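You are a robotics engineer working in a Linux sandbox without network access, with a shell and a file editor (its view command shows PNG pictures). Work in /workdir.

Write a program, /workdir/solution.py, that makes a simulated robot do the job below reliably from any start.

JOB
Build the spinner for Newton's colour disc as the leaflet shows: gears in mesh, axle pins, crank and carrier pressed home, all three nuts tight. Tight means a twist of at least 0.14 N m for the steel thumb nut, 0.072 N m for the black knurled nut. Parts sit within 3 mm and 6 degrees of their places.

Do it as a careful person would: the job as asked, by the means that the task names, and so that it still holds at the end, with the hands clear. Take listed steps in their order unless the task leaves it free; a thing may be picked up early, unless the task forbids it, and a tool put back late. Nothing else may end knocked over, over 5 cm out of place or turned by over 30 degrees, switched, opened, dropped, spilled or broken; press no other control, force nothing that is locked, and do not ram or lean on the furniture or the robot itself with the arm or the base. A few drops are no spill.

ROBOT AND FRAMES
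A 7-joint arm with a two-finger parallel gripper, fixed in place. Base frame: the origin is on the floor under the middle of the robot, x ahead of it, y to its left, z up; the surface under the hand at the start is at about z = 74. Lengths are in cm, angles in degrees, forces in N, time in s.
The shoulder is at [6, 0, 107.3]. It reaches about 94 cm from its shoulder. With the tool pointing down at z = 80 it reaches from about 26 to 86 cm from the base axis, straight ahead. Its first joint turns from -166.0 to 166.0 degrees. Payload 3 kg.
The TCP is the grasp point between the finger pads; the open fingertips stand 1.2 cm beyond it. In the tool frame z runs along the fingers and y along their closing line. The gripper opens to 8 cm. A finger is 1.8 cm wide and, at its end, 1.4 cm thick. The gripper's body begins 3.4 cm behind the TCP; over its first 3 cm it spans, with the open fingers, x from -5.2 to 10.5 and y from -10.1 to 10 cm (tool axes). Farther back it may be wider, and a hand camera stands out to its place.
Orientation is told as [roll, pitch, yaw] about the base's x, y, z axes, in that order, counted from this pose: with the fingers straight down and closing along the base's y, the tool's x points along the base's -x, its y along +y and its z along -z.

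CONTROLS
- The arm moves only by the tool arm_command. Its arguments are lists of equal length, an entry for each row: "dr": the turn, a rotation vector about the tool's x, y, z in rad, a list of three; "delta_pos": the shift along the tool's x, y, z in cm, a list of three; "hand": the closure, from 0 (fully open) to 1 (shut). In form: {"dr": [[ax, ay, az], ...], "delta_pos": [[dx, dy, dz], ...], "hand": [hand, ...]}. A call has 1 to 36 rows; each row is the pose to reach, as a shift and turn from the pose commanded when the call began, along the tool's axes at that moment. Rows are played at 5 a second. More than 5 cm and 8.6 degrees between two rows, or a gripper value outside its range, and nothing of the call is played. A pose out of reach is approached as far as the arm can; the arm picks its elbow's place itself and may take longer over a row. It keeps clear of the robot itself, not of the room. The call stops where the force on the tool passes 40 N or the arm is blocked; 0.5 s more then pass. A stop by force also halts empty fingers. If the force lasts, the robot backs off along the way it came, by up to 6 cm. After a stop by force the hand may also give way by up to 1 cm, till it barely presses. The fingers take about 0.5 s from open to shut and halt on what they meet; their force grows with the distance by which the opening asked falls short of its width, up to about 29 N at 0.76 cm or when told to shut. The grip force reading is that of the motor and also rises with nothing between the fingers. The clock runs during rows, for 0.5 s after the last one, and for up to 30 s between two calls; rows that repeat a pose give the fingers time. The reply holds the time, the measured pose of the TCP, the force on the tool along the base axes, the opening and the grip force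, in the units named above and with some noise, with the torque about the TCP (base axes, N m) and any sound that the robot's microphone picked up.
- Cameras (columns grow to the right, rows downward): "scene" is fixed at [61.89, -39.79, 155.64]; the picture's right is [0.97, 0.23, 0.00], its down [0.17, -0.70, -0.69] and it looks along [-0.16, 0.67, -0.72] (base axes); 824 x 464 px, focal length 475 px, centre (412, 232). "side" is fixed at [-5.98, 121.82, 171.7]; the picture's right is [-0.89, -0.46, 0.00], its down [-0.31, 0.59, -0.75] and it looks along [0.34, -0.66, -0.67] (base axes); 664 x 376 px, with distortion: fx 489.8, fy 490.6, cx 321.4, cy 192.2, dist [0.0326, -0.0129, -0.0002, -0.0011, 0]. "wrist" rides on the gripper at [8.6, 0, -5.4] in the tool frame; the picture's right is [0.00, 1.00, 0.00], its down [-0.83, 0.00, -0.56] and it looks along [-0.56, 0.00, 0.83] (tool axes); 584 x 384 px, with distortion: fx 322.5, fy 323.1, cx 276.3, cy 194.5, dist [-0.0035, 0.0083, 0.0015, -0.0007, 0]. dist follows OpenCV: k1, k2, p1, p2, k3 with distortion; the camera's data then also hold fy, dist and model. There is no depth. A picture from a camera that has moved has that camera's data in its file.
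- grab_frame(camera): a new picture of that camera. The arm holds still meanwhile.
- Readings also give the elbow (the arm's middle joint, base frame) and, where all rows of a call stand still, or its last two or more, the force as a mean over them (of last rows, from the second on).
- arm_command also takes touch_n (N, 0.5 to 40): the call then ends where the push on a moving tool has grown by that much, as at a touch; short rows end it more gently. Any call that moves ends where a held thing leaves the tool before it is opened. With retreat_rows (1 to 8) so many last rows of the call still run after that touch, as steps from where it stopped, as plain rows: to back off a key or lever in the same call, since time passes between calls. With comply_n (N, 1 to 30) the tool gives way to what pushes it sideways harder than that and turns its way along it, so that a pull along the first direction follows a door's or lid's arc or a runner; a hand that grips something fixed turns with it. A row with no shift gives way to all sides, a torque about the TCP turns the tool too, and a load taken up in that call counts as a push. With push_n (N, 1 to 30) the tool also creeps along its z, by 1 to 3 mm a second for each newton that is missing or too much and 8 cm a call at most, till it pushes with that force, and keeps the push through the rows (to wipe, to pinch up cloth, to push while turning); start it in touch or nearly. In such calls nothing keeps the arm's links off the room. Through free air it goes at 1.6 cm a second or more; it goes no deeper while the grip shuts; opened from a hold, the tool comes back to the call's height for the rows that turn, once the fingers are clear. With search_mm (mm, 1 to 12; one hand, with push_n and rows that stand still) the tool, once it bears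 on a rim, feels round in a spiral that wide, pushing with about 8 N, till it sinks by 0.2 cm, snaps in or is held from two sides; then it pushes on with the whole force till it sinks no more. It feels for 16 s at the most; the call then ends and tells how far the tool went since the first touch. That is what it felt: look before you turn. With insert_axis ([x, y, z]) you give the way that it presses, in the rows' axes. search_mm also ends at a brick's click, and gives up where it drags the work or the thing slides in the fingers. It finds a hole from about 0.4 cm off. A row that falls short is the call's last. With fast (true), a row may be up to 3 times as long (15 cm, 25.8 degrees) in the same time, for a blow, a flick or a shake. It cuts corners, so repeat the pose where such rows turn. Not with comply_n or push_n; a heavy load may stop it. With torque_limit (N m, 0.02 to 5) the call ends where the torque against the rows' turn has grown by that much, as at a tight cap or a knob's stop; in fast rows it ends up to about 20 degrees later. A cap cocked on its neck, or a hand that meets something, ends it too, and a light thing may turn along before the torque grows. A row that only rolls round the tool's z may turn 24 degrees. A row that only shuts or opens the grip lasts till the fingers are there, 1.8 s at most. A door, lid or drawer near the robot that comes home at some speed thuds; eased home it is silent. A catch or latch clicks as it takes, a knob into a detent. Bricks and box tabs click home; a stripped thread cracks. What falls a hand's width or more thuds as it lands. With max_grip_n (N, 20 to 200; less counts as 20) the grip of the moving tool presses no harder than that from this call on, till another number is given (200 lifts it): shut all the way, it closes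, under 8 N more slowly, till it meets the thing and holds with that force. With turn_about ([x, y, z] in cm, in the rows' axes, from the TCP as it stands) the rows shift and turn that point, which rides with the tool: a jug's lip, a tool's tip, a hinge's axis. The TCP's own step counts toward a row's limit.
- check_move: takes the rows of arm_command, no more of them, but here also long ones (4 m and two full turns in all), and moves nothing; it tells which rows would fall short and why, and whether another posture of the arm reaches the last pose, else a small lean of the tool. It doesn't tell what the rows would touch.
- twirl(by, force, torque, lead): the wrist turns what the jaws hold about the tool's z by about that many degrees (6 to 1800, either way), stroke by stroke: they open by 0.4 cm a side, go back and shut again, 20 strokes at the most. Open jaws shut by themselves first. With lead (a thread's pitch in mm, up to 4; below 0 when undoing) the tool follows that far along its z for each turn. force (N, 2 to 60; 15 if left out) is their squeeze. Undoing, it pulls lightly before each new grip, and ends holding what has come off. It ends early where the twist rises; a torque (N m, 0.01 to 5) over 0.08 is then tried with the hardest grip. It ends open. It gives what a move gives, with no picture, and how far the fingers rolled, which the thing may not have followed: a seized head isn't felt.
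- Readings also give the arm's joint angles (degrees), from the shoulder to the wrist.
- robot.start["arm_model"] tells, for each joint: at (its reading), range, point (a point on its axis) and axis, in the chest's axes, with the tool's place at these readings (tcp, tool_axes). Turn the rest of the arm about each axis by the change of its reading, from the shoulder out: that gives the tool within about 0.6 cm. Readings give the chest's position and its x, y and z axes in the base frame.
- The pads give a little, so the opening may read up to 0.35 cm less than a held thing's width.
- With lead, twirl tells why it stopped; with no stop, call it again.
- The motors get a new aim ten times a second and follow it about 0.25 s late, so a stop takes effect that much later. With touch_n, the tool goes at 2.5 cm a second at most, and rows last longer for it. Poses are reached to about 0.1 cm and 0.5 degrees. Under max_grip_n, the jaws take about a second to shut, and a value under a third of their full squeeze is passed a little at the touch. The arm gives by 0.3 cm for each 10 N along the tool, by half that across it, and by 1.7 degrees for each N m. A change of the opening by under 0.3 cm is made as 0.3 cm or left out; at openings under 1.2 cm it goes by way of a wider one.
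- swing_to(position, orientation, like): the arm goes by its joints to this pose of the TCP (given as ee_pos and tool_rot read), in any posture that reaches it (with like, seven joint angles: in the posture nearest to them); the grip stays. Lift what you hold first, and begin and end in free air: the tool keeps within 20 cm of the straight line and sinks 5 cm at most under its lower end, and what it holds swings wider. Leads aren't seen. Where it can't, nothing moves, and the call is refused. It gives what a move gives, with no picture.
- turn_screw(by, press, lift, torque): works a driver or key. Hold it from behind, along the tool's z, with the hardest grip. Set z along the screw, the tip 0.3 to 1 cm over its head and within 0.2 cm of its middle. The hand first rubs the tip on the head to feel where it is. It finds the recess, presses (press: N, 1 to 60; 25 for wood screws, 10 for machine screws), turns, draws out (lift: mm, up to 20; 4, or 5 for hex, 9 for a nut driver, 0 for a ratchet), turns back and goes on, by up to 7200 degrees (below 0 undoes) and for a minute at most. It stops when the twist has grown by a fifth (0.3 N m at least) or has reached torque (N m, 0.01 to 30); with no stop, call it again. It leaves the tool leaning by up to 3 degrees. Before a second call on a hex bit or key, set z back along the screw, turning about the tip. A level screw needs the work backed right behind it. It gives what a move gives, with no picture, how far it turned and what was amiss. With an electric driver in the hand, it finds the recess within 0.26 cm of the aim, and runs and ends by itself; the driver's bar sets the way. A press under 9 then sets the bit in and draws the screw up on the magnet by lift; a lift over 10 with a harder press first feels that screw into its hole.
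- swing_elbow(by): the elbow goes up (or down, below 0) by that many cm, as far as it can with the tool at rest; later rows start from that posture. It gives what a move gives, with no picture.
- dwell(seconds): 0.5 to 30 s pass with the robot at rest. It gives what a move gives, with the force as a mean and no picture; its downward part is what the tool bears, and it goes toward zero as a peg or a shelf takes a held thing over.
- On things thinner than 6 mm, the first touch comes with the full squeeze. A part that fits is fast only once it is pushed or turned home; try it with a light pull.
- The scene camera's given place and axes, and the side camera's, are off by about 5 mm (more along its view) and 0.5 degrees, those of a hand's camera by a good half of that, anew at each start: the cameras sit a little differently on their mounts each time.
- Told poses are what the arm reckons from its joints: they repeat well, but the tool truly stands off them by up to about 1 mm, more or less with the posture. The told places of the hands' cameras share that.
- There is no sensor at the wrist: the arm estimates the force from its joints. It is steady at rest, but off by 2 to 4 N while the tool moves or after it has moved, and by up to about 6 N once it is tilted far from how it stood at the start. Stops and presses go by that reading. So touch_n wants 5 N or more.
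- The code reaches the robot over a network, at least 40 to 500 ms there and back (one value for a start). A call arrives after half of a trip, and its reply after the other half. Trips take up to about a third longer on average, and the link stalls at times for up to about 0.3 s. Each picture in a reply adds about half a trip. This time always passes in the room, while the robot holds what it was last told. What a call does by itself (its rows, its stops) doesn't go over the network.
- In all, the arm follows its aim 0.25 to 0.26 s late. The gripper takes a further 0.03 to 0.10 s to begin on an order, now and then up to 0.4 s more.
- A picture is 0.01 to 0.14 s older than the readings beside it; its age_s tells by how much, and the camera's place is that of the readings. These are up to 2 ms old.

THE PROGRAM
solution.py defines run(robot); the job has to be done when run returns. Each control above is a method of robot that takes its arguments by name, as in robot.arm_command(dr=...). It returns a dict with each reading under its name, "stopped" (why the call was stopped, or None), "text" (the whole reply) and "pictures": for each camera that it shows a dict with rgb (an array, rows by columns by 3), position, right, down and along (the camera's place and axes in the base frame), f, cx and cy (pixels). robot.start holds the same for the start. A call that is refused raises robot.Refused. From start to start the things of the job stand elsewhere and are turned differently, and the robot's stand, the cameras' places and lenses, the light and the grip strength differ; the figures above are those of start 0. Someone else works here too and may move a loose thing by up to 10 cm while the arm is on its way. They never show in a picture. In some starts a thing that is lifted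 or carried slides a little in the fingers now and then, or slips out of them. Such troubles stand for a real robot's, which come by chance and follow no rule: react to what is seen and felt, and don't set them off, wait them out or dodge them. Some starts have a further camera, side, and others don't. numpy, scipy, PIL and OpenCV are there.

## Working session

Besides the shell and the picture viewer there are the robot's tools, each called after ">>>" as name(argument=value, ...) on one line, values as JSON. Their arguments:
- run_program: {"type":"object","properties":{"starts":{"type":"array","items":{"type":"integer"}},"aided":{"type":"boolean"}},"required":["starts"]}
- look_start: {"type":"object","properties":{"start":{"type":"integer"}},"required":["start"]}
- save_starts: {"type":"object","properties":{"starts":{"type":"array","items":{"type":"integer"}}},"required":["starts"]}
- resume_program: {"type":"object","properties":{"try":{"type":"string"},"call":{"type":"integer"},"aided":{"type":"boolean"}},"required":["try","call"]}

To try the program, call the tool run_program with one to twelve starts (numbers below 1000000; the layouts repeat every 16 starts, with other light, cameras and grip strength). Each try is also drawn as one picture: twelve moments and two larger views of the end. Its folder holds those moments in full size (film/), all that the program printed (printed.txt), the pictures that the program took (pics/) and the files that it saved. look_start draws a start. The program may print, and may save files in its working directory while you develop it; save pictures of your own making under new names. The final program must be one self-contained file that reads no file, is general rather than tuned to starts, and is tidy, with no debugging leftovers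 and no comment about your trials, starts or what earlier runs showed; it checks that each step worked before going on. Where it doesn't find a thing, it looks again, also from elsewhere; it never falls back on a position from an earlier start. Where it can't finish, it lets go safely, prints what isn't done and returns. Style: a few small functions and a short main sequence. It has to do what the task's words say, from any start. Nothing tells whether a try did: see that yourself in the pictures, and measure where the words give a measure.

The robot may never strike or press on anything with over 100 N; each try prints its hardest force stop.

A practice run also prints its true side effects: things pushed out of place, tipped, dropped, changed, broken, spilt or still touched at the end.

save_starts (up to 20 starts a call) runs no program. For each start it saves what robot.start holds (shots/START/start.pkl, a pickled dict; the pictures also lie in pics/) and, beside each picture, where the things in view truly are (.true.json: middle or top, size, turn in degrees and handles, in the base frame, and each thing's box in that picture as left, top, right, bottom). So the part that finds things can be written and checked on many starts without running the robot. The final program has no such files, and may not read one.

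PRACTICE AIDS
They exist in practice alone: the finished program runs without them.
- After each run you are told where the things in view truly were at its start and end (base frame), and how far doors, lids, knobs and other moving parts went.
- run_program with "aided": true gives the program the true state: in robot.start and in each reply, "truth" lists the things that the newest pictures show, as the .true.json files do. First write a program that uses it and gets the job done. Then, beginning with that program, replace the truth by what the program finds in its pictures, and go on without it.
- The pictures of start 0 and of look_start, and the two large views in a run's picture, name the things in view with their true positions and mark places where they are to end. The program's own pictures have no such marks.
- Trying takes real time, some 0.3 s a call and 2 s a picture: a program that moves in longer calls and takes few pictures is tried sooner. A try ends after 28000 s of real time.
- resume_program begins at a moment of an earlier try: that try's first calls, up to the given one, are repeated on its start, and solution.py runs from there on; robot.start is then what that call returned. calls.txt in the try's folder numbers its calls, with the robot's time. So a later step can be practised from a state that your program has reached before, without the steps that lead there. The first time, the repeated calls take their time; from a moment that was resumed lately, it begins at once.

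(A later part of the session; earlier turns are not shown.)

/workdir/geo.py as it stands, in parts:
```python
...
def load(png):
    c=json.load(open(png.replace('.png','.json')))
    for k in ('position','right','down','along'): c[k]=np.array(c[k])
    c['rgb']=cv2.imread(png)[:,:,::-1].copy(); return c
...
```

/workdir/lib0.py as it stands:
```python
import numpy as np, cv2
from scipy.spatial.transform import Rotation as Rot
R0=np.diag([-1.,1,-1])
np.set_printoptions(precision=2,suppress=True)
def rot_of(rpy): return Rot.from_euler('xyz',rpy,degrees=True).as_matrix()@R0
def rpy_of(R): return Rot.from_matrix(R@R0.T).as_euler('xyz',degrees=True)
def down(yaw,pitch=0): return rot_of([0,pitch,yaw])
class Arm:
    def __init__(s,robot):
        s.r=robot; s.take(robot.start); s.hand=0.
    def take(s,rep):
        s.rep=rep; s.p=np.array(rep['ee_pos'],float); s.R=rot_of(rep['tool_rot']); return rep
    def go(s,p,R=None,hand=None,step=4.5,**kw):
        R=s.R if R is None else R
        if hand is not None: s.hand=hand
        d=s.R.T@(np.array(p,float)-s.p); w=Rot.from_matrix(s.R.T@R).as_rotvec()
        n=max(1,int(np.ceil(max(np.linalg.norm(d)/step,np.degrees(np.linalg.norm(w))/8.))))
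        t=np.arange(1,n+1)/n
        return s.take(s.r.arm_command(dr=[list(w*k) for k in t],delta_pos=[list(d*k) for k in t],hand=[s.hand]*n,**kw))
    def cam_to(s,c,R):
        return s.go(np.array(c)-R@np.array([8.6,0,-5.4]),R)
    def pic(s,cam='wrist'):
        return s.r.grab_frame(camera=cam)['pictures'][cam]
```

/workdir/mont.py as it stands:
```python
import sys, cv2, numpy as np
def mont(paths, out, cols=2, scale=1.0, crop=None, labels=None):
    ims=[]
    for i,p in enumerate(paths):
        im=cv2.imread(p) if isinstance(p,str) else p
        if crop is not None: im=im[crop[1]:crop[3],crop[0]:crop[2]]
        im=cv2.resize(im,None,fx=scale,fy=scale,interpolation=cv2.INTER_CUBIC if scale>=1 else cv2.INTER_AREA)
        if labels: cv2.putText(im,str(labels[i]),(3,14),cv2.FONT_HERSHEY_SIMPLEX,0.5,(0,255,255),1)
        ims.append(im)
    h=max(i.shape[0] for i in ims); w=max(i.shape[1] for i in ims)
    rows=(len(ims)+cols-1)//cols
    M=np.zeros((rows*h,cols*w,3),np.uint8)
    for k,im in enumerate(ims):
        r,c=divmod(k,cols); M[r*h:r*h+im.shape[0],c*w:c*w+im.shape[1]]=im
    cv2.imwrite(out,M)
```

View /workdir/v/m.png

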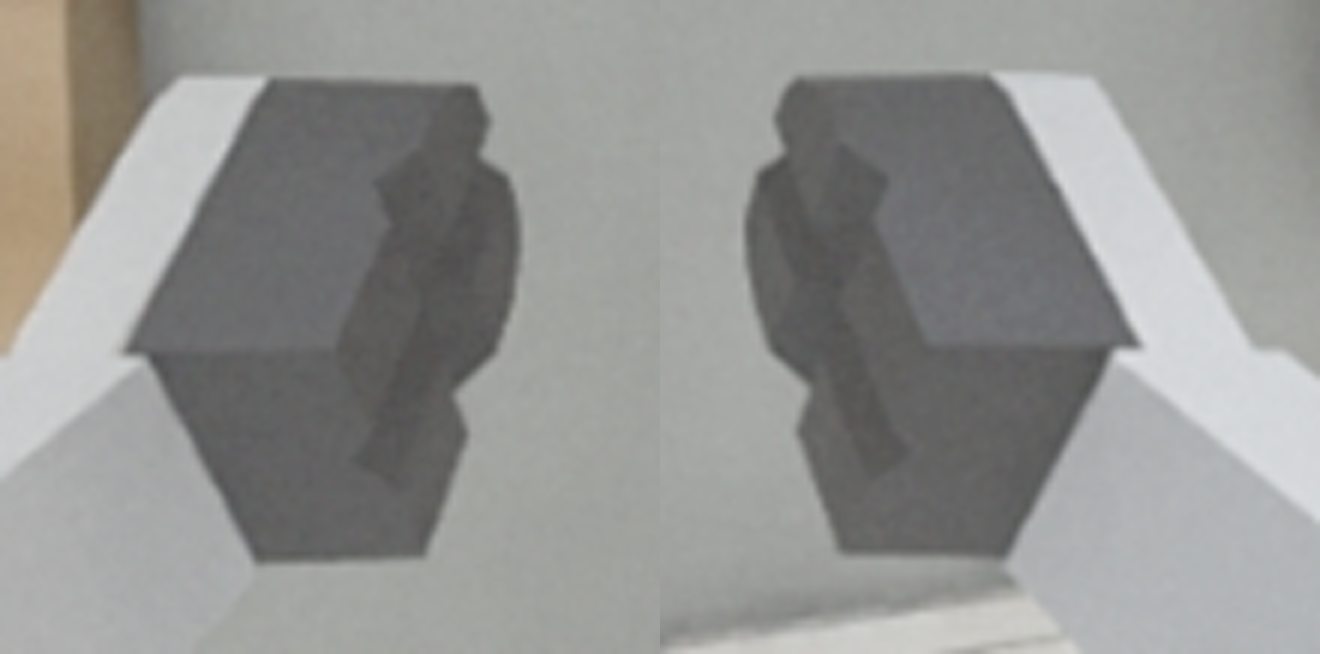

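```bash
cd /workdir; cat lib0.py > solution.py; cat >> solution.py <<'E'
def run(robot):
    a=Arm(robot)
    T=robot.start['truth']
    if isinstance(T,dict): T=T['things']
    def rad(p): return np.degrees(np.arctan2(p[1],p[0]-6))
    def view(name,p,yaw,pitch,d):
        R=down(yaw,pitch); al=R@np.array([-.56,0,.83])
        rep=a.cam_to(np.array(p)-al*d,R); a.pic(); print(name,rep['ee_pos'],rep['tool_rot'],rep['stopped'])
    b=np.array([50.7,39.6,76.2])
    for yw in (-60,0,60,120,180,240):
        R=down(yw); a.go(b+[0,0,13],R); a.pic(); print('cal',a.p)
    for yw in (180,120,60,0,-60):
        R=down(yw); a.go(b+[0,0,22],R); a.pic(); print('cal',a.p)
    a.go(b+[0,0,22],down(30))
    u=np.array([np.cos(np.radians(27)),np.sin(np.radians(27)),0])
    view('stud',b-10.8*u+[0,0,4],27,-20,17)
    view('holes',b+[0,0,0],117,20,19)
    a.go(a.p+[0,0,3],down(70))
    for n,p in [('dsp',[19.3,48.9,80]),('spacer',[15.1,54,77]),('pin',[9.4,61,78.5]),('crsp',[13.9,67.2,80.5]),('yel',[20.1,61.3,78]),('blue',[24.7,54.1,78])]:
        view(n,p,60,-18,17 if p[2]>78.4 else 20)
    view('dsptop',[19.3,48.9,83.8],60,25,13)
    view('crsptop',[13.9,67.2,83.8],60,25,13)
    view('bridge',[28.2,68,77.8],40,15,21)
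    view('gears',[22.4,57.7,78],40,30,19)
    a.go([50,30,97],down(30))
    for n,p in [('nut',[60.8,15.8,77]),('black',[67,5.5,77]),('bush',[73,9.4,77]),('disc',[81.8,15.9,78]),('carrier',[74,28,78]),('crank',[70,25,78]),('pillar',[66,19.4,78])]:
        view(n,p,20,-24,17)
    for n,p in [('nut',[60.8,15.8,77]),('bush',[70,7.4,77]),('crank',[71,26,78])]:
        view(n,p,20,15,17)
E
```

```text
(no output)
```

>>> run_program(starts=[4], aided=true)

```text
start 4: the program ran to its end; ended at 73 s after 69 calls; force stops 0; side effects: none; picture: runs/004_start4/film.png
truly, at the start (base frame, cm): spinner base middle [50.7, 39.6, 78.6], turned 27.0 degrees; pillar middle [64.6, 21.9, 78.5], turned -146.0 degrees; flanged bush middle [71.3, 11.9, 76.9], turned -146.0 degrees; pillar middle [67.9, 16.9, 78.5], turned -146.0 degrees; flanged bush middle [74.6, 6.9, 76.9], turned -146.0 degrees; orange spacer middle [15.1, 54.0, 76.7], turned -140.0 degrees; crank spindle middle [13.9, 67.2, 79.1], turned -50.0 degrees; disc spindle middle [19.3, 48.9, 79.1], turned -50.0 degrees; blue double gear middle [24.7, 54.1, 77.9], turned -50.0 degrees; yellow double gear middle [20.1, 61.3, 77.9], turned -50.0 degrees; bridge bar middle [28.2, 68.0, 77.5], turned -50.0 degrees; colour disc middle [81.8, 15.9, 77.8], turned -146.0 degrees; axle pin middle [7.5, 63.2, 78.0], turned -140.0 degrees; steel thumb nut middle [59.2, 18.3, 76.9], turned -146.0 degrees; axle pin middle [11.3, 58.6, 78.0], turned -140.0 degrees; steel thumb nut middle [62.5, 13.3, 76.9], turned -146.0 degrees
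truly, at the end (base frame, cm): spinner base middle [50.7, 39.6, 78.6], turned 27.0 degrees; pillar middle [64.6, 21.9, 78.5], turned -146.0 degrees; flanged bush middle [71.3, 11.9, 76.9], turned -146.0 degrees; pillar middle [67.9, 16.9, 78.5], turned -146.0 degrees; flanged bush middle [74.6, 6.9, 76.9], turned -146.0 degrees; orange spacer middle [15.1, 54.0, 76.7], turned -140.0 degrees; crank spindle middle [13.9, 67.2, 79.1], turned -50.0 degrees; disc spindle middle [19.3, 48.9, 79.1], turned -50.0 degrees; blue double gear middle [24.7, 54.1, 77.9], turned -50.0 degrees; yellow double gear middle [20.1, 61.3, 77.9], turned -50.0 degrees; bridge bar middle [28.2, 68.0, 77.5], turned -50.0 degrees; colour disc middle [81.8, 15.9, 77.8], turned -146.0 degrees; axle pin middle [7.5, 63.2, 78.0], turned -140.0 degrees; steel thumb nut middle [59.2, 18.3, 76.9], turned -146.0 degrees; axle pin middle [11.3, 58.6, 78.0], turned -140.0 degrees; steel thumb nut middle [62.5, 13.3, 76.9], turned -146.0 degrees
cal [50.74 39.65 89.21]
cal [50.64 39.62 89.23]
cal [50.74 39.51 89.16]
cal [50.64 39.64 89.18]
cal [50.69 39.59 89.18]
cal [50.69 39.63 89.22]
cal [50.82 39.61 98.24]
cal [50.65 39.63 98.23]
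cal [50.71 39.58 98.16]
cal [50.71 39.56 98.2 ]
cal [50.67 39.59 98.2 ]
stud [37.55, 33.11, 88.15] [0.1, -20.3, 26.7] None
holes [50.06, 41.0, 86.53] [0.4, 20.0, 117.1] None
dsp [17.47, 45.81, 88.03] [0.3, -18.0, 59.9] None
spacer [12.16, 48.8, 86.83] [0.0, -18.0, 59.8] None
pin [7.54, 57.92, 86.49] [-0.1, -17.8, 60.4] None
crsp [12.1, 64.03, 88.57] [-0.1, -18.3, 59.9] None
yel [17.09, 56.19, 87.82] [0.0, -17.7, 59.9] None
blue [21.74, 49.0, 87.79] [0.4, -18.2, 59.8] None
dsptop [21.05, 51.86, 88.14] [-0.3, 25.0, 60.1] None
crsptop [15.71, 70.28, 88.13] [-0.2, 25.0, 59.9] None
bridge [28.01, 68.09, 90.21] [0.3, 15.0, 40.1] None
gears [25.19, 59.83, 88.03] [-0.2, 30.2, 40.0] None
nut [56.71, 14.29, 84.66] [-0.2, -24.2, 20.3] None
black [62.94, 4.07, 84.69] [0.1, -23.9, 20.0] None
bush [68.86, 7.81, 84.51] [-0.4, -23.8, 19.9] None
disc [77.63, 14.47, 85.59] [0.2, -23.9, 19.9] None
carrier [69.91, 26.41, 85.6] [-0.3, -24.2, 20.0] None
crank [65.84, 23.51, 85.6] [0.3, -24.4, 19.9] None
pillar [61.9, 17.86, 85.54] [-0.2, -23.6, 20.1] None
nut [62.05, 16.26, 85.67] [0.3, 14.8, 20.1] None
bush [71.38, 7.9, 85.64] [0.0, 15.3, 20.2] None
crank [72.26, 26.42, 86.68] [-0.5, 14.9, 19.9] None
```

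```bash
cd /workdir; python3 -c "
from mont import *
import glob
f=sorted(glob.glob('runs/004_start4/pics/*wrist.png'))[1:]
print(len(f))
n='stud holes dsp spacer pin crsp yel blue dsptop crsptop bridge gears nut black bush disc carrier crank pillar nut bush crank'.split()
g=dict(zip(range(22),f[11:]))
ids=[0,2,3,4,5,6,8,9]
mont([g[i] for i in ids],'v/m.png',4,2.2,crop=(176,70,376,310),labels=[n[i] for i in ids])
ids=[12,13,14,15,16,17,18,21]
mont([g[i] for i in ids],'v/m2.png',4,2.0,crop=(166,100,386,290),labels=[n[i] for i in ids])
"
```

```text
33
```

View /workdir/v/m.png

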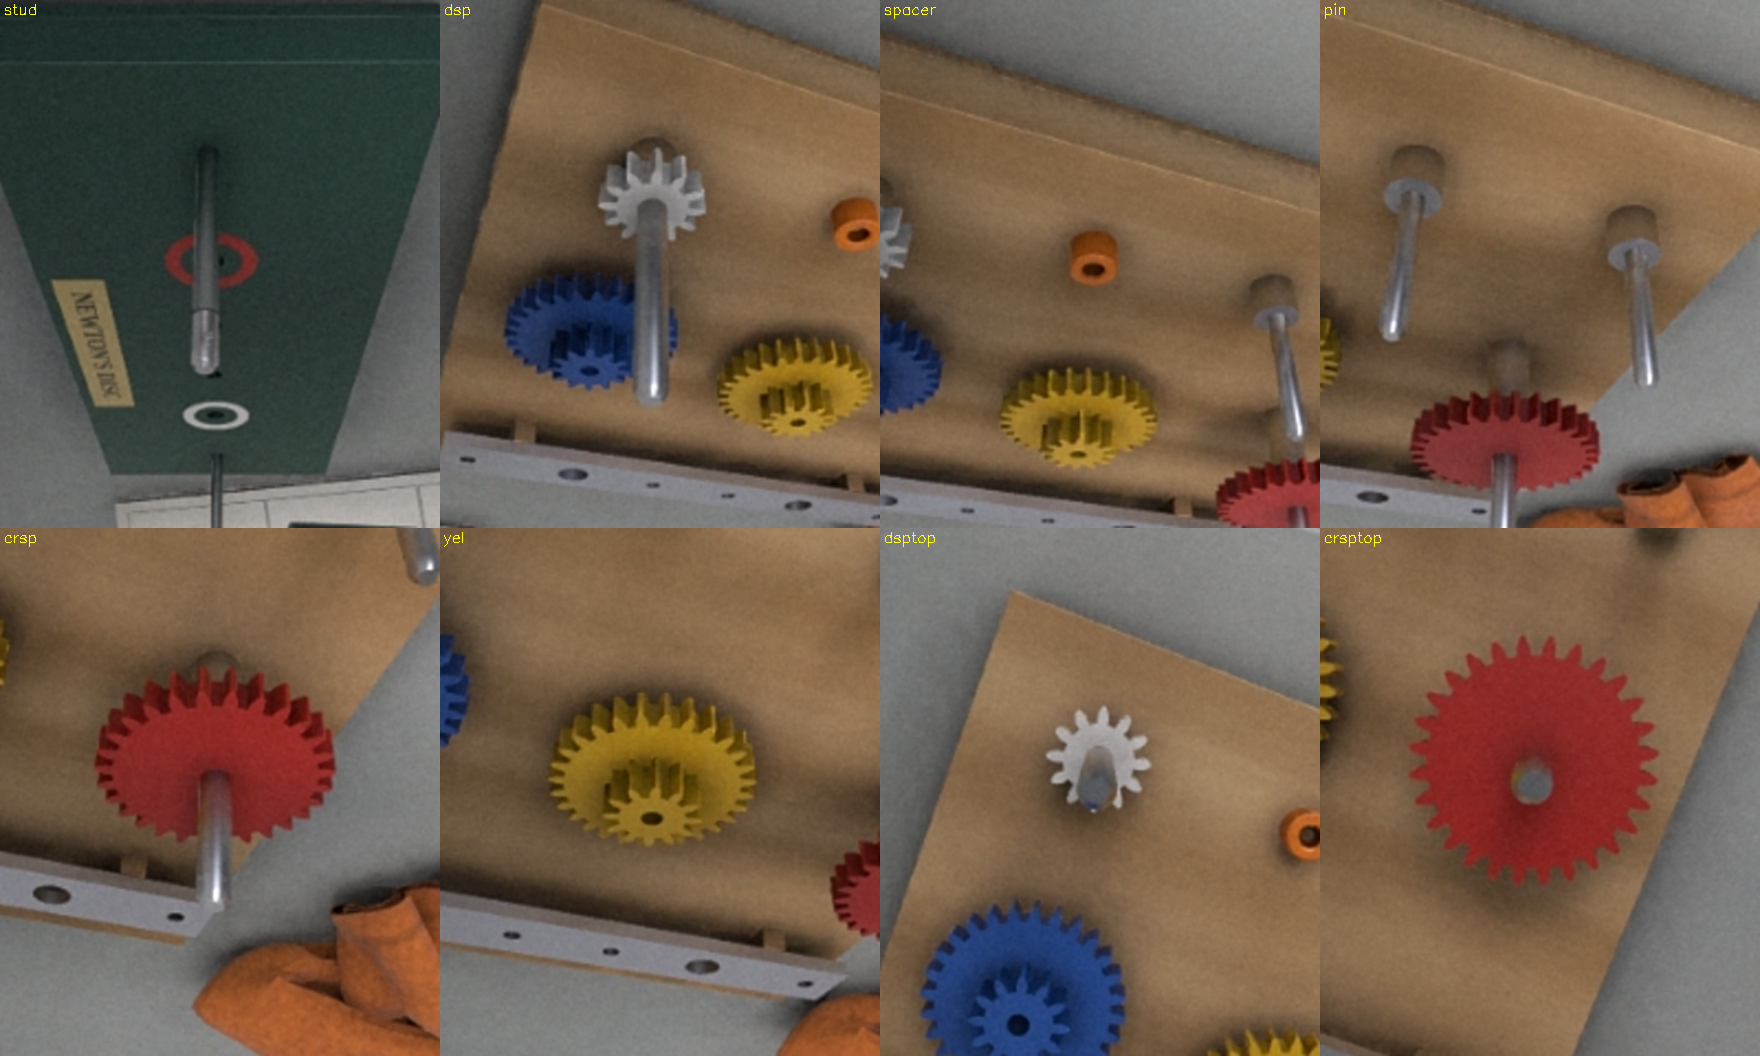

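View /workdir/v/m2.png

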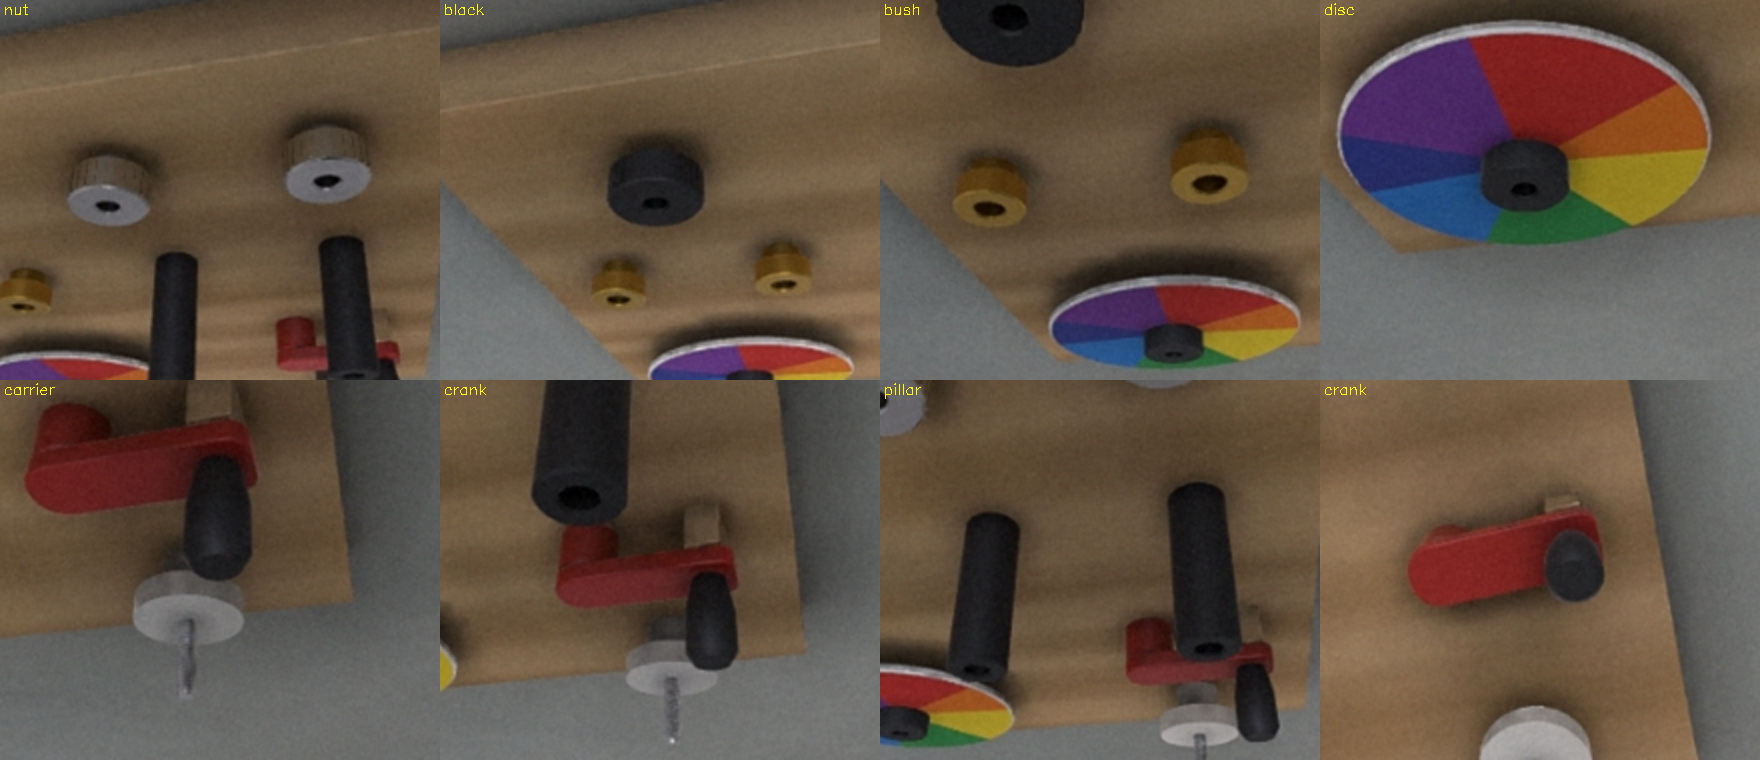

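```bash
cd /workdir; cat > vis.py <<'E'
import numpy as np, cv2, json, glob
from scipy.spatial.transform import Rotation as Rot
from scipy.optimize import least_squares
from scipy import ndimage
np.set_printoptions(precision=3,suppress=True,linewidth=180)
class View:
    def __init__(s,pic,fix=np.zeros(6)):
        s.pic=pic; s.rgb=pic['rgb']; s.img=s.rgb.astype(np.float32)
        s.K=np.array([[pic['f'],0,pic['cx']],[0,pic.get('fy',pic['f']),pic['cy']],[0,0,1.]])
        s.D=np.array(pic.get('dist',np.zeros(5)),float)
        s.A0=Rot.from_matrix(np.array([pic['right'],pic['down'],pic['along']]).T).as_matrix(); s.o0=np.array(pic['position'],float)
        s.mount(fix)
    def mount(s,fix):
        s.A=s.A0@Rot.from_rotvec(fix[3:6]).as_matrix(); s.o=s.o0+s.A0@fix[:3]
    def px(s,P):
        P=np.asarray(P,float); Q=(P-s.o)@s.A; z=np.maximum(Q[...,2],1e-3); x=Q[...,0]/z; y=Q[...,1]/z
        k1,k2,p1,p2,_=s.D; r=np.minimum(x*x+y*y,3); g=1+k1*r+k2*r*r
        return np.stack([s.K[0,0]*(x*g+2*p1*x*y+p2*(r+2*x*x))+s.K[0,2],s.K[1,1]*(y*g+p1*(r+2*y*y)+2*p2*x*y)+s.K[1,2]],-1)
    def ray(s,uv):
        p=cv2.undistortPoints(np.array(uv,float).reshape(-1,1,2),s.K,s.D).reshape(-1,2)
        return np.c_[p,np.ones(len(p))]@s.A.T
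    def onz(s,uv,z):
        r=s.ray(uv); return s.o+r*((z-s.o[2])/r[:,2])[:,None]
    def sample(s,uv,img=None):
        return cv2.remap(s.img if img is None else img,uv[...,0].astype(np.float32),uv[...,1].astype(np.float32),cv2.INTER_LINEAR,borderValue=0)
def load(png,fix=np.zeros(6)):
    c=json.load(open(png.replace('.png','.json'))); c['rgb']=cv2.imread(png)[:,:,::-1].copy(); return View(c,fix)
def pics(run,cam='wrist'): return sorted(glob.glob(f'runs/{run}*/pics/*{cam}.png'))
def frame(x,y,yaw,z=0):
    c,s=np.cos(np.radians(yaw)),np.sin(np.radians(yaw)); return lambda P: np.asarray(P,float)@np.array([[c,s,0],[-s,c,0],[0,0,1]])+[x,y,z]
def circle(x,y,z,r,n=48):
    a=np.arange(n)*2*np.pi/n
    return np.c_[x+r*np.cos(a),y+r*np.sin(a),np.full(n,z)],np.c_[-np.sin(a),np.cos(a),np.zeros(n)]
def edges(v,P,T,w):
    uv=v.px(P); t=v.px(P+0.01*T)-uv; t/=np.linalg.norm(t,axis=1)[:,None]+1e-12; n=np.c_[t[:,1],-t[:,0]]
    k=np.arange(-w-1,w+1.01,0.25)
    pr=sum(v.sample(uv[:,None]+n[:,None]*k[None,:,None]+d*t[:,None]) for d in(-.7,0,.7))/3
    g=np.linalg.norm(ndimage.gaussian_filter1d(pr,2.5,axis=1,order=1),axis=2)[:,3:-3]*4; k=k[3:-3]
    i=g[:,1:-1].argmax(1)+1; r=np.arange(len(P)); a,b,c=g[r,i-1],g[r,i],g[r,i+1]
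    off=k[i]+0.25*np.clip(0.5*(a-c)/np.minimum(a-2*b+c,-1e-6),-1,1)
    h,wd=v.rgb.shape[:2]
    ok=(b>=a)&(b>=c)&(b>5)&(uv[:,0]>w+2)&(uv[:,0]<wd-w-3)&(uv[:,1]>w+2)&(uv[:,1]<h-w-3)
    return uv+n*off[:,None],n,ok
def rectify(v,x,y,yaw,z,hw,hh,res):
    X,Y=np.meshgrid(np.arange(-hw,hw,res),np.arange(hh,-hh,-res))
    return v.sample(v.px(frame(x,y,yaw,z)(np.stack([X,Y,0*X],-1))))
E
python3 - <<'E'
from vis import *
f=pics('004')[1:]
v=load(f[12]); 
im=rectify(v,50.7,39.6,27,76.2,16,7,0.02)
for x in range(-14,15,2): cv2.line(im,(int((x+16)/.02),0),(int((x+16)/.02),700),(255,255,0),1)
for y in (-6,0,6): cv2.line(im,(0,int((7-y)/.02)),(1600,int((7-y)/.02)),(255,255,0),1)
cv2.imwrite('v/m.png',im[:,:,::-1])
E
```

```text
[ WARN:0@0.480] global loadsave.cpp:1063 imwrite_ Unsupported depth image for selected encoder is fallbacked to CV_8U.
```

View /workdir/v/m.png

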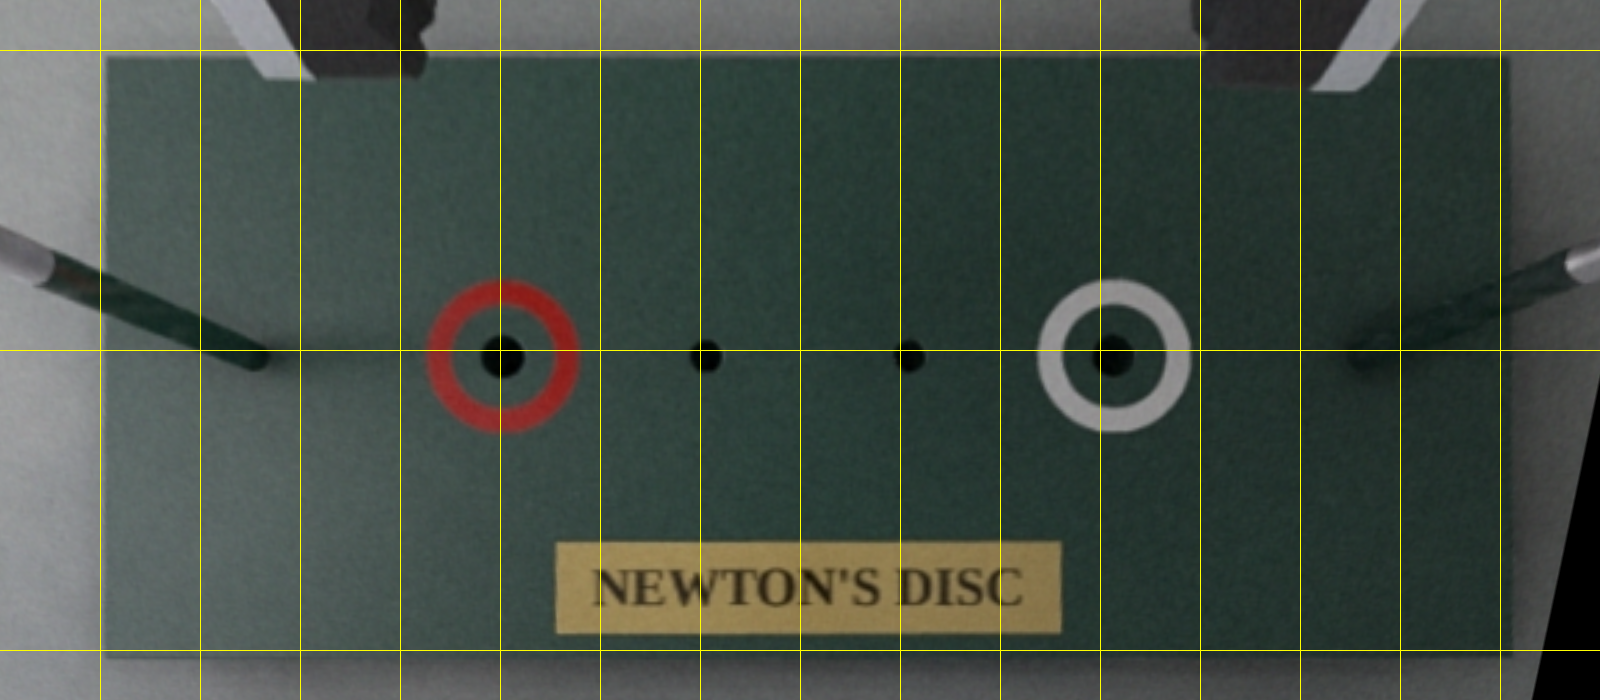

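```bash
cd /workdir; cat > cal1.py <<'E'
from vis import *
f=pics('004')[1:]
def seg(a,b,n):
    a,b=np.array(a,float),np.array(b,float); t=(np.arange(n)+.5)/n
    return a+(b-a)*t[:,None],np.tile((b-a)/np.linalg.norm(b-a),(n,1))
def model(g):
    dr,dw,ro,ri,h1,h2,hr,Hr,lx,ly0,ly1,hdr,hdw=g
    cs=[circle(-dr,0,0,ro),circle(-dr,0,0,ri),circle(dw,0,0,ro),circle(dw,0,0,ri),circle(-h1,0,0,hr,16),circle(h2,0,0,hr,16),circle(-hdr,0,0,Hr,16),circle(hdw,0,0,Hr,16),
        seg([-lx+.3,ly0,0],[lx-.3,ly0,0],30),seg([-lx+.3,ly1,0],[lx-.3,ly1,0],30),seg([-lx,ly0-.3,0],[-lx,ly1+.3,0],6),seg([lx,ly0-.3,0],[lx,ly1+.3,0],6)]
    return np.vstack([c[0] for c in cs]),np.vstack([c[1] for c in cs])
def solve(ids,p0,free):
    V=[load(f[i]) for i in ids]; p=p0.copy()
    for w in (5,3,2,2):
        obs=[]
        for v in V:
            v.mount(p[:6]); P,T=model(p[10:]); F=frame(p[6],p[7],p[8],p[9]); obs.append(edges(v,F(P),F(T)-F([0,0,0]),w))
        def res(q):
            pp=p.copy(); pp[free]=q; P,T=model(pp[10:]); W=frame(*pp[6:10])(P); o=[]
            for v,(uv,n,ok) in zip(V,obs):
                v.mount(pp[:6]); o.append(((v.px(W)-uv)*n).sum(1)[ok])
            return np.concatenate(o)
        r=least_squares(res,p[free],loss='cauchy',f_scale=0.3 if w<4 else 1,x_scale='jac'); p[free]=r.x
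    print(ids,'med',np.median(abs(r.fun)),'\n t',p[:3],'r',np.degrees(p[3:6]),'base',p[6:10],'\n',p[10:])
    return p
p=np.r_[np.zeros(6),50.8,39.55,27,76.2, 6.1,6.1,1.55,1.05,2.03,2.03,.33,.43,5.05,-3.7,-5.5,6.1,6.1]
p=solve(list(range(13)),p,np.arange(9))
p=solve(list(range(13)),p,np.arange(len(p)))
for ids in ([0,1,2,3,4,5],[6,7,8,9,10],[0,2,4],[0,2,4,7,9]): 
    solve(ids,p,np.arange(9))
solve([0,2,4,7,9],p,np.arange(10))
np.save('p4.npy',p)
E
python3 cal1.py
```

```text
[0, 1, 2, 3, 4, 5, 6, 7, 8, 9, 10, 11, 12] med 0.3163380461515321 
 t [ 0.095 -0.126 -0.047] r [-0.329  0.254 -0.285] base [50.681 39.588 27.404 76.2  ] 
 [ 6.1   6.1   1.55  1.05  2.03  2.03  0.33  0.43  5.05 -3.7  -5.5   6.1   6.1 ]
[0, 1, 2, 3, 4, 5, 6, 7, 8, 9, 10, 11, 12] med 0.1386868430942496 
 t [ 0.139  0.165 -0.33 ] r [-0.258  0.111 -0.123] base [50.673 39.596 27.201 76.722] 
 [ 6.051  6.067  1.516  1.027  2.026  2.005  0.306  0.409  5.008 -3.684 -5.502  6.063  6.041]
[0, 1, 2, 3, 4, 5] med 0.1388419555648754 
 t [ 0.687  0.258 -0.317] r [-0.064 -1.94   2.815] base [50.673 39.602 23.614 76.722] 
 [ 6.051  6.067  1.516  1.027  2.026  2.005  0.306  0.409  5.008 -3.684 -5.502  6.063  6.041]
[6, 7, 8, 9, 10] med 0.09573497116079219 
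 t [-0.445  0.172 -0.335] r [-0.265  2.38  -3.617] base [50.673 39.581 31.429 76.722] 
 [ 6.051  6.067  1.516  1.027  2.026  2.005  0.306  0.409  5.008 -3.684 -5.502  6.063  6.041]
[0, 2, 4] med 0.12442969566950764 
 t [-0.284  0.198 -0.32 ] r [-0.185  1.737 -2.722] base [50.665 39.6   30.271 76.722] 
 [ 6.051  6.067  1.516  1.027  2.026  2.005  0.306  0.409  5.008 -3.684 -5.502  6.063  6.041]
[0, 2, 4, 7, 9] med 0.14329880640842896 
 t [-0.725  0.203 -0.316] r [-0.235  3.325 -4.772] base [50.664 39.594 32.852 76.722] 
 [ 6.051  6.067  1.516  1.027  2.026  2.005  0.306  0.409  5.008 -3.684 -5.502  6.063  6.041]
[0, 2, 4, 7, 9] med 0.12207640701115124 
 t [-0.463  3.494 -5.21 ] r [-0.273  2.206 -2.775] base [50.663 39.607 30.536 82.639] 
 [ 6.051  6.067  1.516  1.027  2.026  2.005  0.306  0.409  5.008 -3.684 -5.502  6.063  6.041]
```

```bash
cd /workdir; cat > lib0.py <<'E'
import numpy as np, cv2
from scipy.spatial.transform import Rotation as Rot
R0=np.diag([-1.,1,-1])
np.set_printoptions(precision=2,suppress=True,linewidth=200)
def rot_of(rpy): return Rot.from_euler('xyz',rpy,degrees=True).as_matrix()@R0
def rpy_of(R): return Rot.from_matrix(R@R0.T).as_euler('xyz',degrees=True)
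def down(yaw,pitch=0): return rot_of([0,pitch,yaw])
def frame(x,y,yaw,z=0):
    c,s=np.cos(np.radians(yaw)),np.sin(np.radians(yaw)); return lambda P: np.asarray(P,float)@np.array([[c,s,0],[-s,c,0],[0,0,1]])+[x,y,z]
class Arm:
    def __init__(s,robot):
        s.r=robot; s.take(robot.start); s.hand=0.; s.sync()
    def sync(s): s.cp,s.cR=s.p.copy(),s.R.copy()
    def take(s,rep):
        s.rep=rep; s.p=np.array(rep['ee_pos'],float); s.R=rot_of(rep['tool_rot']); s.f=np.array(rep['wrist_force']); return rep
    def go(s,p=None,R=None,hand=None,step=4.5,hold=0,**kw):
        R=s.cR if R is None else R; p=s.cp if p is None else np.array(p,float)
        if hand is not None: s.hand=hand
        d=s.cR.T@(p-s.cp); w=Rot.from_matrix(s.cR.T@R).as_rotvec()
        n=max(1,int(np.ceil(max(np.linalg.norm(d)/step,np.degrees(np.linalg.norm(w))/8.))))
        t=np.r_[np.arange(1,n+1)/n,np.ones(hold)]
        rep=s.take(s.r.arm_command(dr=[list(w*k) for k in t],delta_pos=[list(d*k) for k in t],hand=[s.hand]*len(t),**kw))
        s.cp,s.cR=p.copy(),R.copy()
        if rep['stopped'] or 'push_n' in kw or 'comply_n' in kw: s.sync()
        return rep
    def err(s): return np.r_[s.p-s.cp,np.degrees(Rot.from_matrix(s.R@s.cR.T).as_rotvec())]
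    def say(s,tag=''):
        r=s.rep; ex=[l for l in r['text'].split('\n') if l.split(':')[0] not in ('time_s','ee_pos','tool_rot','wrist_force','wrist_torque','opening','finger_force','joint angles','elbow',"joints allow a turn about the tool's z of",'chest position','chest axes')]
        print(tag,'p',s.p,'r',r['tool_rot'],'f',s.f,'o',r['opening'],r['finger_force'],*[e[:250] for e in ex])
    def cam_to(s,c,R):
        return s.go(np.array(c)-R@np.array([8.6,0,-5.4]),R)
    def pic(s,cam='wrist'):
        return s.r.grab_frame(camera=cam)['pictures'][cam]
E
cat lib0.py > solution.py; cat >> solution.py <<'E'
def run(robot):
    a=Arm(robot)
    B=frame(50.67,39.6,27.2)
    for p,yw in [(B([0,3.5,90]),27),(B([3,0,92]),100),(B([-3,0,88]),-30),(B([0,3.5,86]),27)]:
        a.go(p,down(yw)); print(a.err(),end=' '); a.take(robot.dwell(seconds=1)); print(a.err(),a.f)
    for k in range(4):
        a.go(a.cp+[.03,0,0]); print('small',a.p,a.err())
    a.go(B([0,3.5,79]),hand=1,hold=2); a.say('closed'); a.pic()
    a.go(B([0,3.5,76]),step=.2,touch_n=5); a.say('touch base'); a.take(robot.dwell(seconds=1)); a.say('dwell')
    for k in range(3):
        a.go(a.cp+[0,0,-.1],hold=2); a.say('press')
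    for k in range(6):
        a.go(a.cp+[0,0,.1],hold=2); a.say('ease')
    a.go(B([0,3.5,80])); a.go(B([0,8.5,80])); a.go(B([0,8.5,76.5]))
    a.go(B([0,8.5,73]),step=.2,touch_n=5); a.say('touch table')
    a.go(B([0,8.5,76.0]))
    for y in (7.4,7,6.5,6,5.5):
        a.go(B([0,y,76.0]),step=.3,hold=2); a.say('push %.1f'%y)
    a.go(B([0,8.5,76.0])); a.go(B([0,8.5,90])); a.pic()
E
```

```text
(no output)
```

>>> run_program(starts=[4])

```text
start 4: the program ran to its end; ended at 52 s after 38 calls; force stops 0; side effects: none; picture: runs/005_start4/film.png
truly, at the start (base frame, cm): spinner base middle [50.7, 39.6, 78.6], turned 27.0 degrees; pillar middle [64.6, 21.9, 78.5], turned -146.0 degrees; flanged bush middle [71.3, 11.9, 76.9], turned -146.0 degrees; pillar middle [67.9, 16.9, 78.5], turned -146.0 degrees; flanged bush middle [74.6, 6.9, 76.9], turned -146.0 degrees; orange spacer middle [15.1, 54.0, 76.7], turned -140.0 degrees; crank spindle middle [13.9, 67.2, 79.1], turned -50.0 degrees; disc spindle middle [19.3, 48.9, 79.1], turned -50.0 degrees; blue double gear middle [24.7, 54.1, 77.9], turned -50.0 degrees; yellow double gear middle [20.1, 61.3, 77.9], turned -50.0 degrees; bridge bar middle [28.2, 68.0, 77.5], turned -50.0 degrees; colour disc middle [81.8, 15.9, 77.8], turned -146.0 degrees; axle pin middle [7.5, 63.2, 78.0], turned -140.0 degrees; steel thumb nut middle [59.2, 18.3, 76.9], turned -146.0 degrees; axle pin middle [11.3, 58.6, 78.0], turned -140.0 degrees; steel thumb nut middle [62.5, 13.3, 76.9], turned -146.0 degrees
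truly, at the end (base frame, cm): spinner base middle [51.2, 38.6, 78.6], turned 27.0 degrees; pillar middle [64.6, 21.9, 78.5], turned -146.0 degrees; flanged bush middle [71.3, 11.9, 76.9], turned -146.0 degrees; pillar middle [67.9, 16.9, 78.5], turned -146.0 degrees; flanged bush middle [74.6, 6.9, 76.9], turned -146.0 degrees; orange spacer middle [15.1, 54.0, 76.7], turned -140.0 degrees; crank spindle middle [13.9, 67.2, 79.1], turned -50.0 degrees; disc spindle middle [19.3, 48.9, 79.1], turned -50.0 degrees; blue double gear middle [24.7, 54.1, 77.9], turned -50.0 degrees; yellow double gear middle [20.1, 61.3, 77.9], turned -50.0 degrees; bridge bar middle [28.2, 68.0, 77.5], turned -50.0 degrees; colour disc middle [81.8, 15.9, 77.8], turned -146.0 degrees; axle pin middle [7.5, 63.2, 78.0], turned -140.0 degrees; steel thumb nut middle [59.2, 18.3, 76.9], turned -146.0 degrees; axle pin middle [11.3, 58.6, 78.0], turned -140.0 degrees; steel thumb nut middle [62.5, 13.3, 76.9], turned -146.0 degrees
] [-0.1 -1.3  0.8]
small [49.08 42.72 86.06] [-0.02  0.01  0.06  0.13  0.18 -0.1 ]
small [49.17 42.71 86.04] [ 0.04 -0.    0.04 -0.    0.22 -0.1 ]
small [49.17 42.71 86.05] [ 0.01 -0.    0.05 -0.    0.22 -0.1 ]
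small [49.17 42.71 86.05] [-0.02 -0.    0.05  0.04  0.13 -0.1 ]
closed p [49.12 42.77 78.99] r [0.0, 0.0, 26.9] f [1.3 0.5 0.6] o 0.0 32.5 mean force: [1.21, 0.43, 0.41]
touch base p [49.11 42.77 77.95] r [0.0, 0.0, 26.9] f [ 0.  -0.5  1.5] o 0.0 32.8 stopped in row 8: the force on the tool changed by as much as was asked; the commanded pose now lies on the row's line, as far along as the tool got
dwell p [49.11 42.77 77.95] r [0.0, 0.0, 26.9] f [ 0.1 -0.4  1.3] o 0.0 33.0 mean force: [0.08, -0.45, 1.28]
press p [49.11 42.77 77.95] r [0.0, 0.0, 26.9] f [-0.3 -1.   4. ] o 0.0 33.1 mean force: [-0.45, -1.12, 3.67]
press p [49.11 42.77 77.95] r [0.0, 0.0, 26.9] f [-0.8 -1.4  6.4] o 0.0 32.7 mean force: [-0.97, -1.61, 6.17]
press p [49.11 42.78 77.95] r [0.0, 0.0, 26.9] f [-1.5 -2.3  8. ] o 0.0 33.2 mean force: [-1.64, -2.23, 8.29]
ease p [49.11 42.78 77.95] r [0.0, 0.0, 26.9] f [-0.9 -1.6  6.1] o 0.0 32.9 mean force: [-0.93, -1.55, 6.09]
ease p [49.11 42.78 77.95] r [0.0, 0.0, 26.9] f [-0.3 -0.9  4.1] o 0.0 32.4 mean force: [-0.23, -0.82, 4.01]
ease p [49.1  42.78 77.95] r [0.0, 0.0, 26.9] f [-0.2 -0.7  1.7] o 0.0 32.6 mean force: [0.04, -0.46, 1.76]
ease p [49.09 42.79 78.07] r [0.0, 0.0, 26.9] f [-0.3 -0.9  0.2] o 0.0 32.9 mean force: [-0.36, -0.79, 0.3]
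ease p [49.14 42.71 78.15] r [0.0, 0.0, 26.9] f [ 0.6 -0.8 -0.4] o 0.0 32.5 mean force: [0.51, -0.89, -0.37]
ease p [49.13 42.69 78.23] r [0.0, 0.0, 26.9] f [ 0.1  0.  -0.5] o 0.0 32.7 mean force: [0.16, -0.09, -0.5]
touch table p [46.77 47.16 75.27] r [0.0, 0.0, 26.9] f [ 0.  -0.5  0.7] o 0.0 33.3 stopped in row 9: the force on the tool changed by as much as was asked; the commanded pose now lies on the row's line, as far along as the tool got
push 7.4 p [47.26 46.25 76.03] r [0.0, -0.1, 26.9] f [-2.   4.7  0.5] o 0.0 33.5 mean force: [-2.01, 4.57, 0.5]
push 7.0 p [47.23 46.19 76.1 ] r [0.0, -0.1, 27.0] f [-4.4  9.6  1. ] o 0.0 32.8 mean force: [-4.42, 9.54, 1.17]
push 6.5 p [47.3  45.97 76.21] r [0.1, -0.1, 27.4] f [-6.5 13.   1. ] o 0.0 32.6 mean force: [-6.4, 13.06, 0.97]
push 6.0 p [47.55 45.54 76.22] r [0.0, -0.2, 27.3] f [-7.3 12.3  2.8] o 0.0 32.6 mean force: [-7.33, 12.42, 2.78]
push 5.5 p [47.76 45.05 76.21] r [0.0, -0.2, 27.3] f [-8.  13.6  3.9] o 0.0 33.0 mean force: [-7.97, 13.77, 4.07]
```

```bash
cd /workdir; cat > meas.py <<'E'
from vis import *
f=pics('004')[1:]; fix=np.load('p4.npy')[:6]
V=[load(x,fix) for x in f]
def show(items,out='v/m.png',S=5,half=(45,60)):
    tiles=[]
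    for vi,(x,y),circs in items:
        v=V[vi]; zs=[c[0] for c in circs]
        c=v.px([x,y,76.2+(min(zs)+max(zs))/2]); u0,v0=int(c[0])-half[0],int(c[1])-half[1]
        M=np.array([[S,0,-u0*S],[0,S,-v0*S]],float)
        g=(255*(v.rgb/255.)**0.7).astype(np.uint8)
        im=cv2.warpAffine(g,M,(2*half[0]*S,2*half[1]*S),flags=cv2.INTER_CUBIC)
        for z,r in circs:
            for q in (v.px(circle(x,y,76.2+z,r,36)[0])-[u0,v0])*S: cv2.circle(im,(int(q[0]),int(q[1])),1,(0,255,0),-1)
        tiles.append(im[:,:,::-1])
    from mont import mont
    mont(tiles,out,4)
def fitc(vis,x,y,z,r,free=(0,1,2,3),ws=(4,3,2,1.5)):
    p=np.array([x,y,z,r],float); free=list(free)
    for w in ws:
        P,T=circle(p[0],p[1],76.2+p[2],p[3]); obs=[edges(V[i],P,T,w) for i in vis]
        def res(q):
            pp=p.copy(); pp[free]=q; P,_=circle(pp[0],pp[1],76.2+pp[2],pp[3])
            return np.concatenate([((V[i].px(P)-uv)*n).sum(1)[ok] for i,(uv,n,ok) in zip(vis,obs)])
        r=least_squares(res,p[free],loss='cauchy',f_scale=.4); p[free]=r.x
    return np.r_[p,np.median(abs(r.fun))]
def seen(p,dmax=26):
    o=[]
    for i,v in enumerate(V):
        u=v.px(p)
        if 30<u[0]<554 and 20<u[1]<275 and np.linalg.norm(v.o-p)<dmax and (p-v.o)@v.A[:,2]>0: o.append(i)
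    return o
if __name__=='__main__':
  for n,x,y,z,r in [('spacer',15.1,54,1,.7),('spacer hole',15.1,54,1,.33),('pin collar',11.3,58.6,1.2,.7),('pin collar',7.5,63.2,1.2,.7),('blue hole',24.7,54.1,2.7,.32),('yel hole',20.1,61.3,2.7,.32),
    ('nut',59.2,18.3,1.4,1.1),('nut',62.5,13.3,1.4,1.1),('nut hole',62.5,13.3,1.4,.35),('bush',71.3,11.9,1.4,1),('bush hole',71.3,11.9,1.4,.42),('bush',74.6,6.9,1.4,1),('pillar',64.6,21.9,4.6,.8),('pillar',67.9,16.9,4.6,.8),('disc',81.8,15.9,1.2,4.85),('disc hub',81.8,15.9,2.2,1.1)]:
    vs=seen(np.array([x,y,76.2+z]),30); print(n,vs,fitc(vs,x,y,z,r))
  def tri(obs):
    A=np.zeros((3,3));b=np.zeros(3)
    for i,uv in obs:
        r=V[i].ray(uv)[0]; r/=np.linalg.norm(r); M=np.eye(3)-np.outer(r,r); A+=M;b+=M@V[i].o
    return np.linalg.solve(A,b)-[0,0,76.2]
  from mont import mont
  mont([f[30],f[31],f[32],f[21]],'v/m.png',2,1.5)
E
python3 meas.py
```

```text
spacer [13, 14, 15, 17, 18, 19, 22] [15.092 53.954  0.947  0.691  0.349]
spacer hole [13, 14, 15, 17, 18, 19, 22] [15.096 53.957  0.945  0.328  0.312]
pin collar [13, 14, 15, 17, 18, 19, 22] [11.282 58.573  1.204  0.696  0.262]
pin collar [13, 14, 15, 16, 17, 20, 22] [ 7.46  63.191  1.211  0.697  0.218]
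blue hole [13, 14, 17, 18, 22] [24.689 54.091  2.716  0.3    0.129]
yel hole [13, 15, 16, 17, 18, 20, 22] [20.049 61.292  2.699  0.302  0.168]
nut [23, 29, 30] [59.135 18.232  1.391  1.097  0.252]
nut [23, 24, 25, 29, 30, 31] [62.458 13.228  1.369  1.103  0.434]
nut hole [23, 24, 25, 29, 30, 31] [62.464 13.231  1.369  0.323  0.367]
bush [23, 24, 25, 29, 31] [71.205 11.818  1.33   0.981  0.467]
bush hole [23, 24, 25, 29, 31] [71.168 11.803  1.354  0.413  0.324]
bush [23, 24, 25, 29, 31] [74.457  6.811  1.36   1.005  0.458]
pillar [28, 29, 32] [64.534 21.939  4.618  0.79   0.402]
pillar [25, 28, 29, 31, 32] [67.887 16.82   4.533  0.798  0.478]
disc [25, 26, 27, 28] [81.76  15.839  1.341  4.905  0.25 ]
disc hub [26, 27, 28] [81.799 15.816  2.173  1.152  0.168]
```

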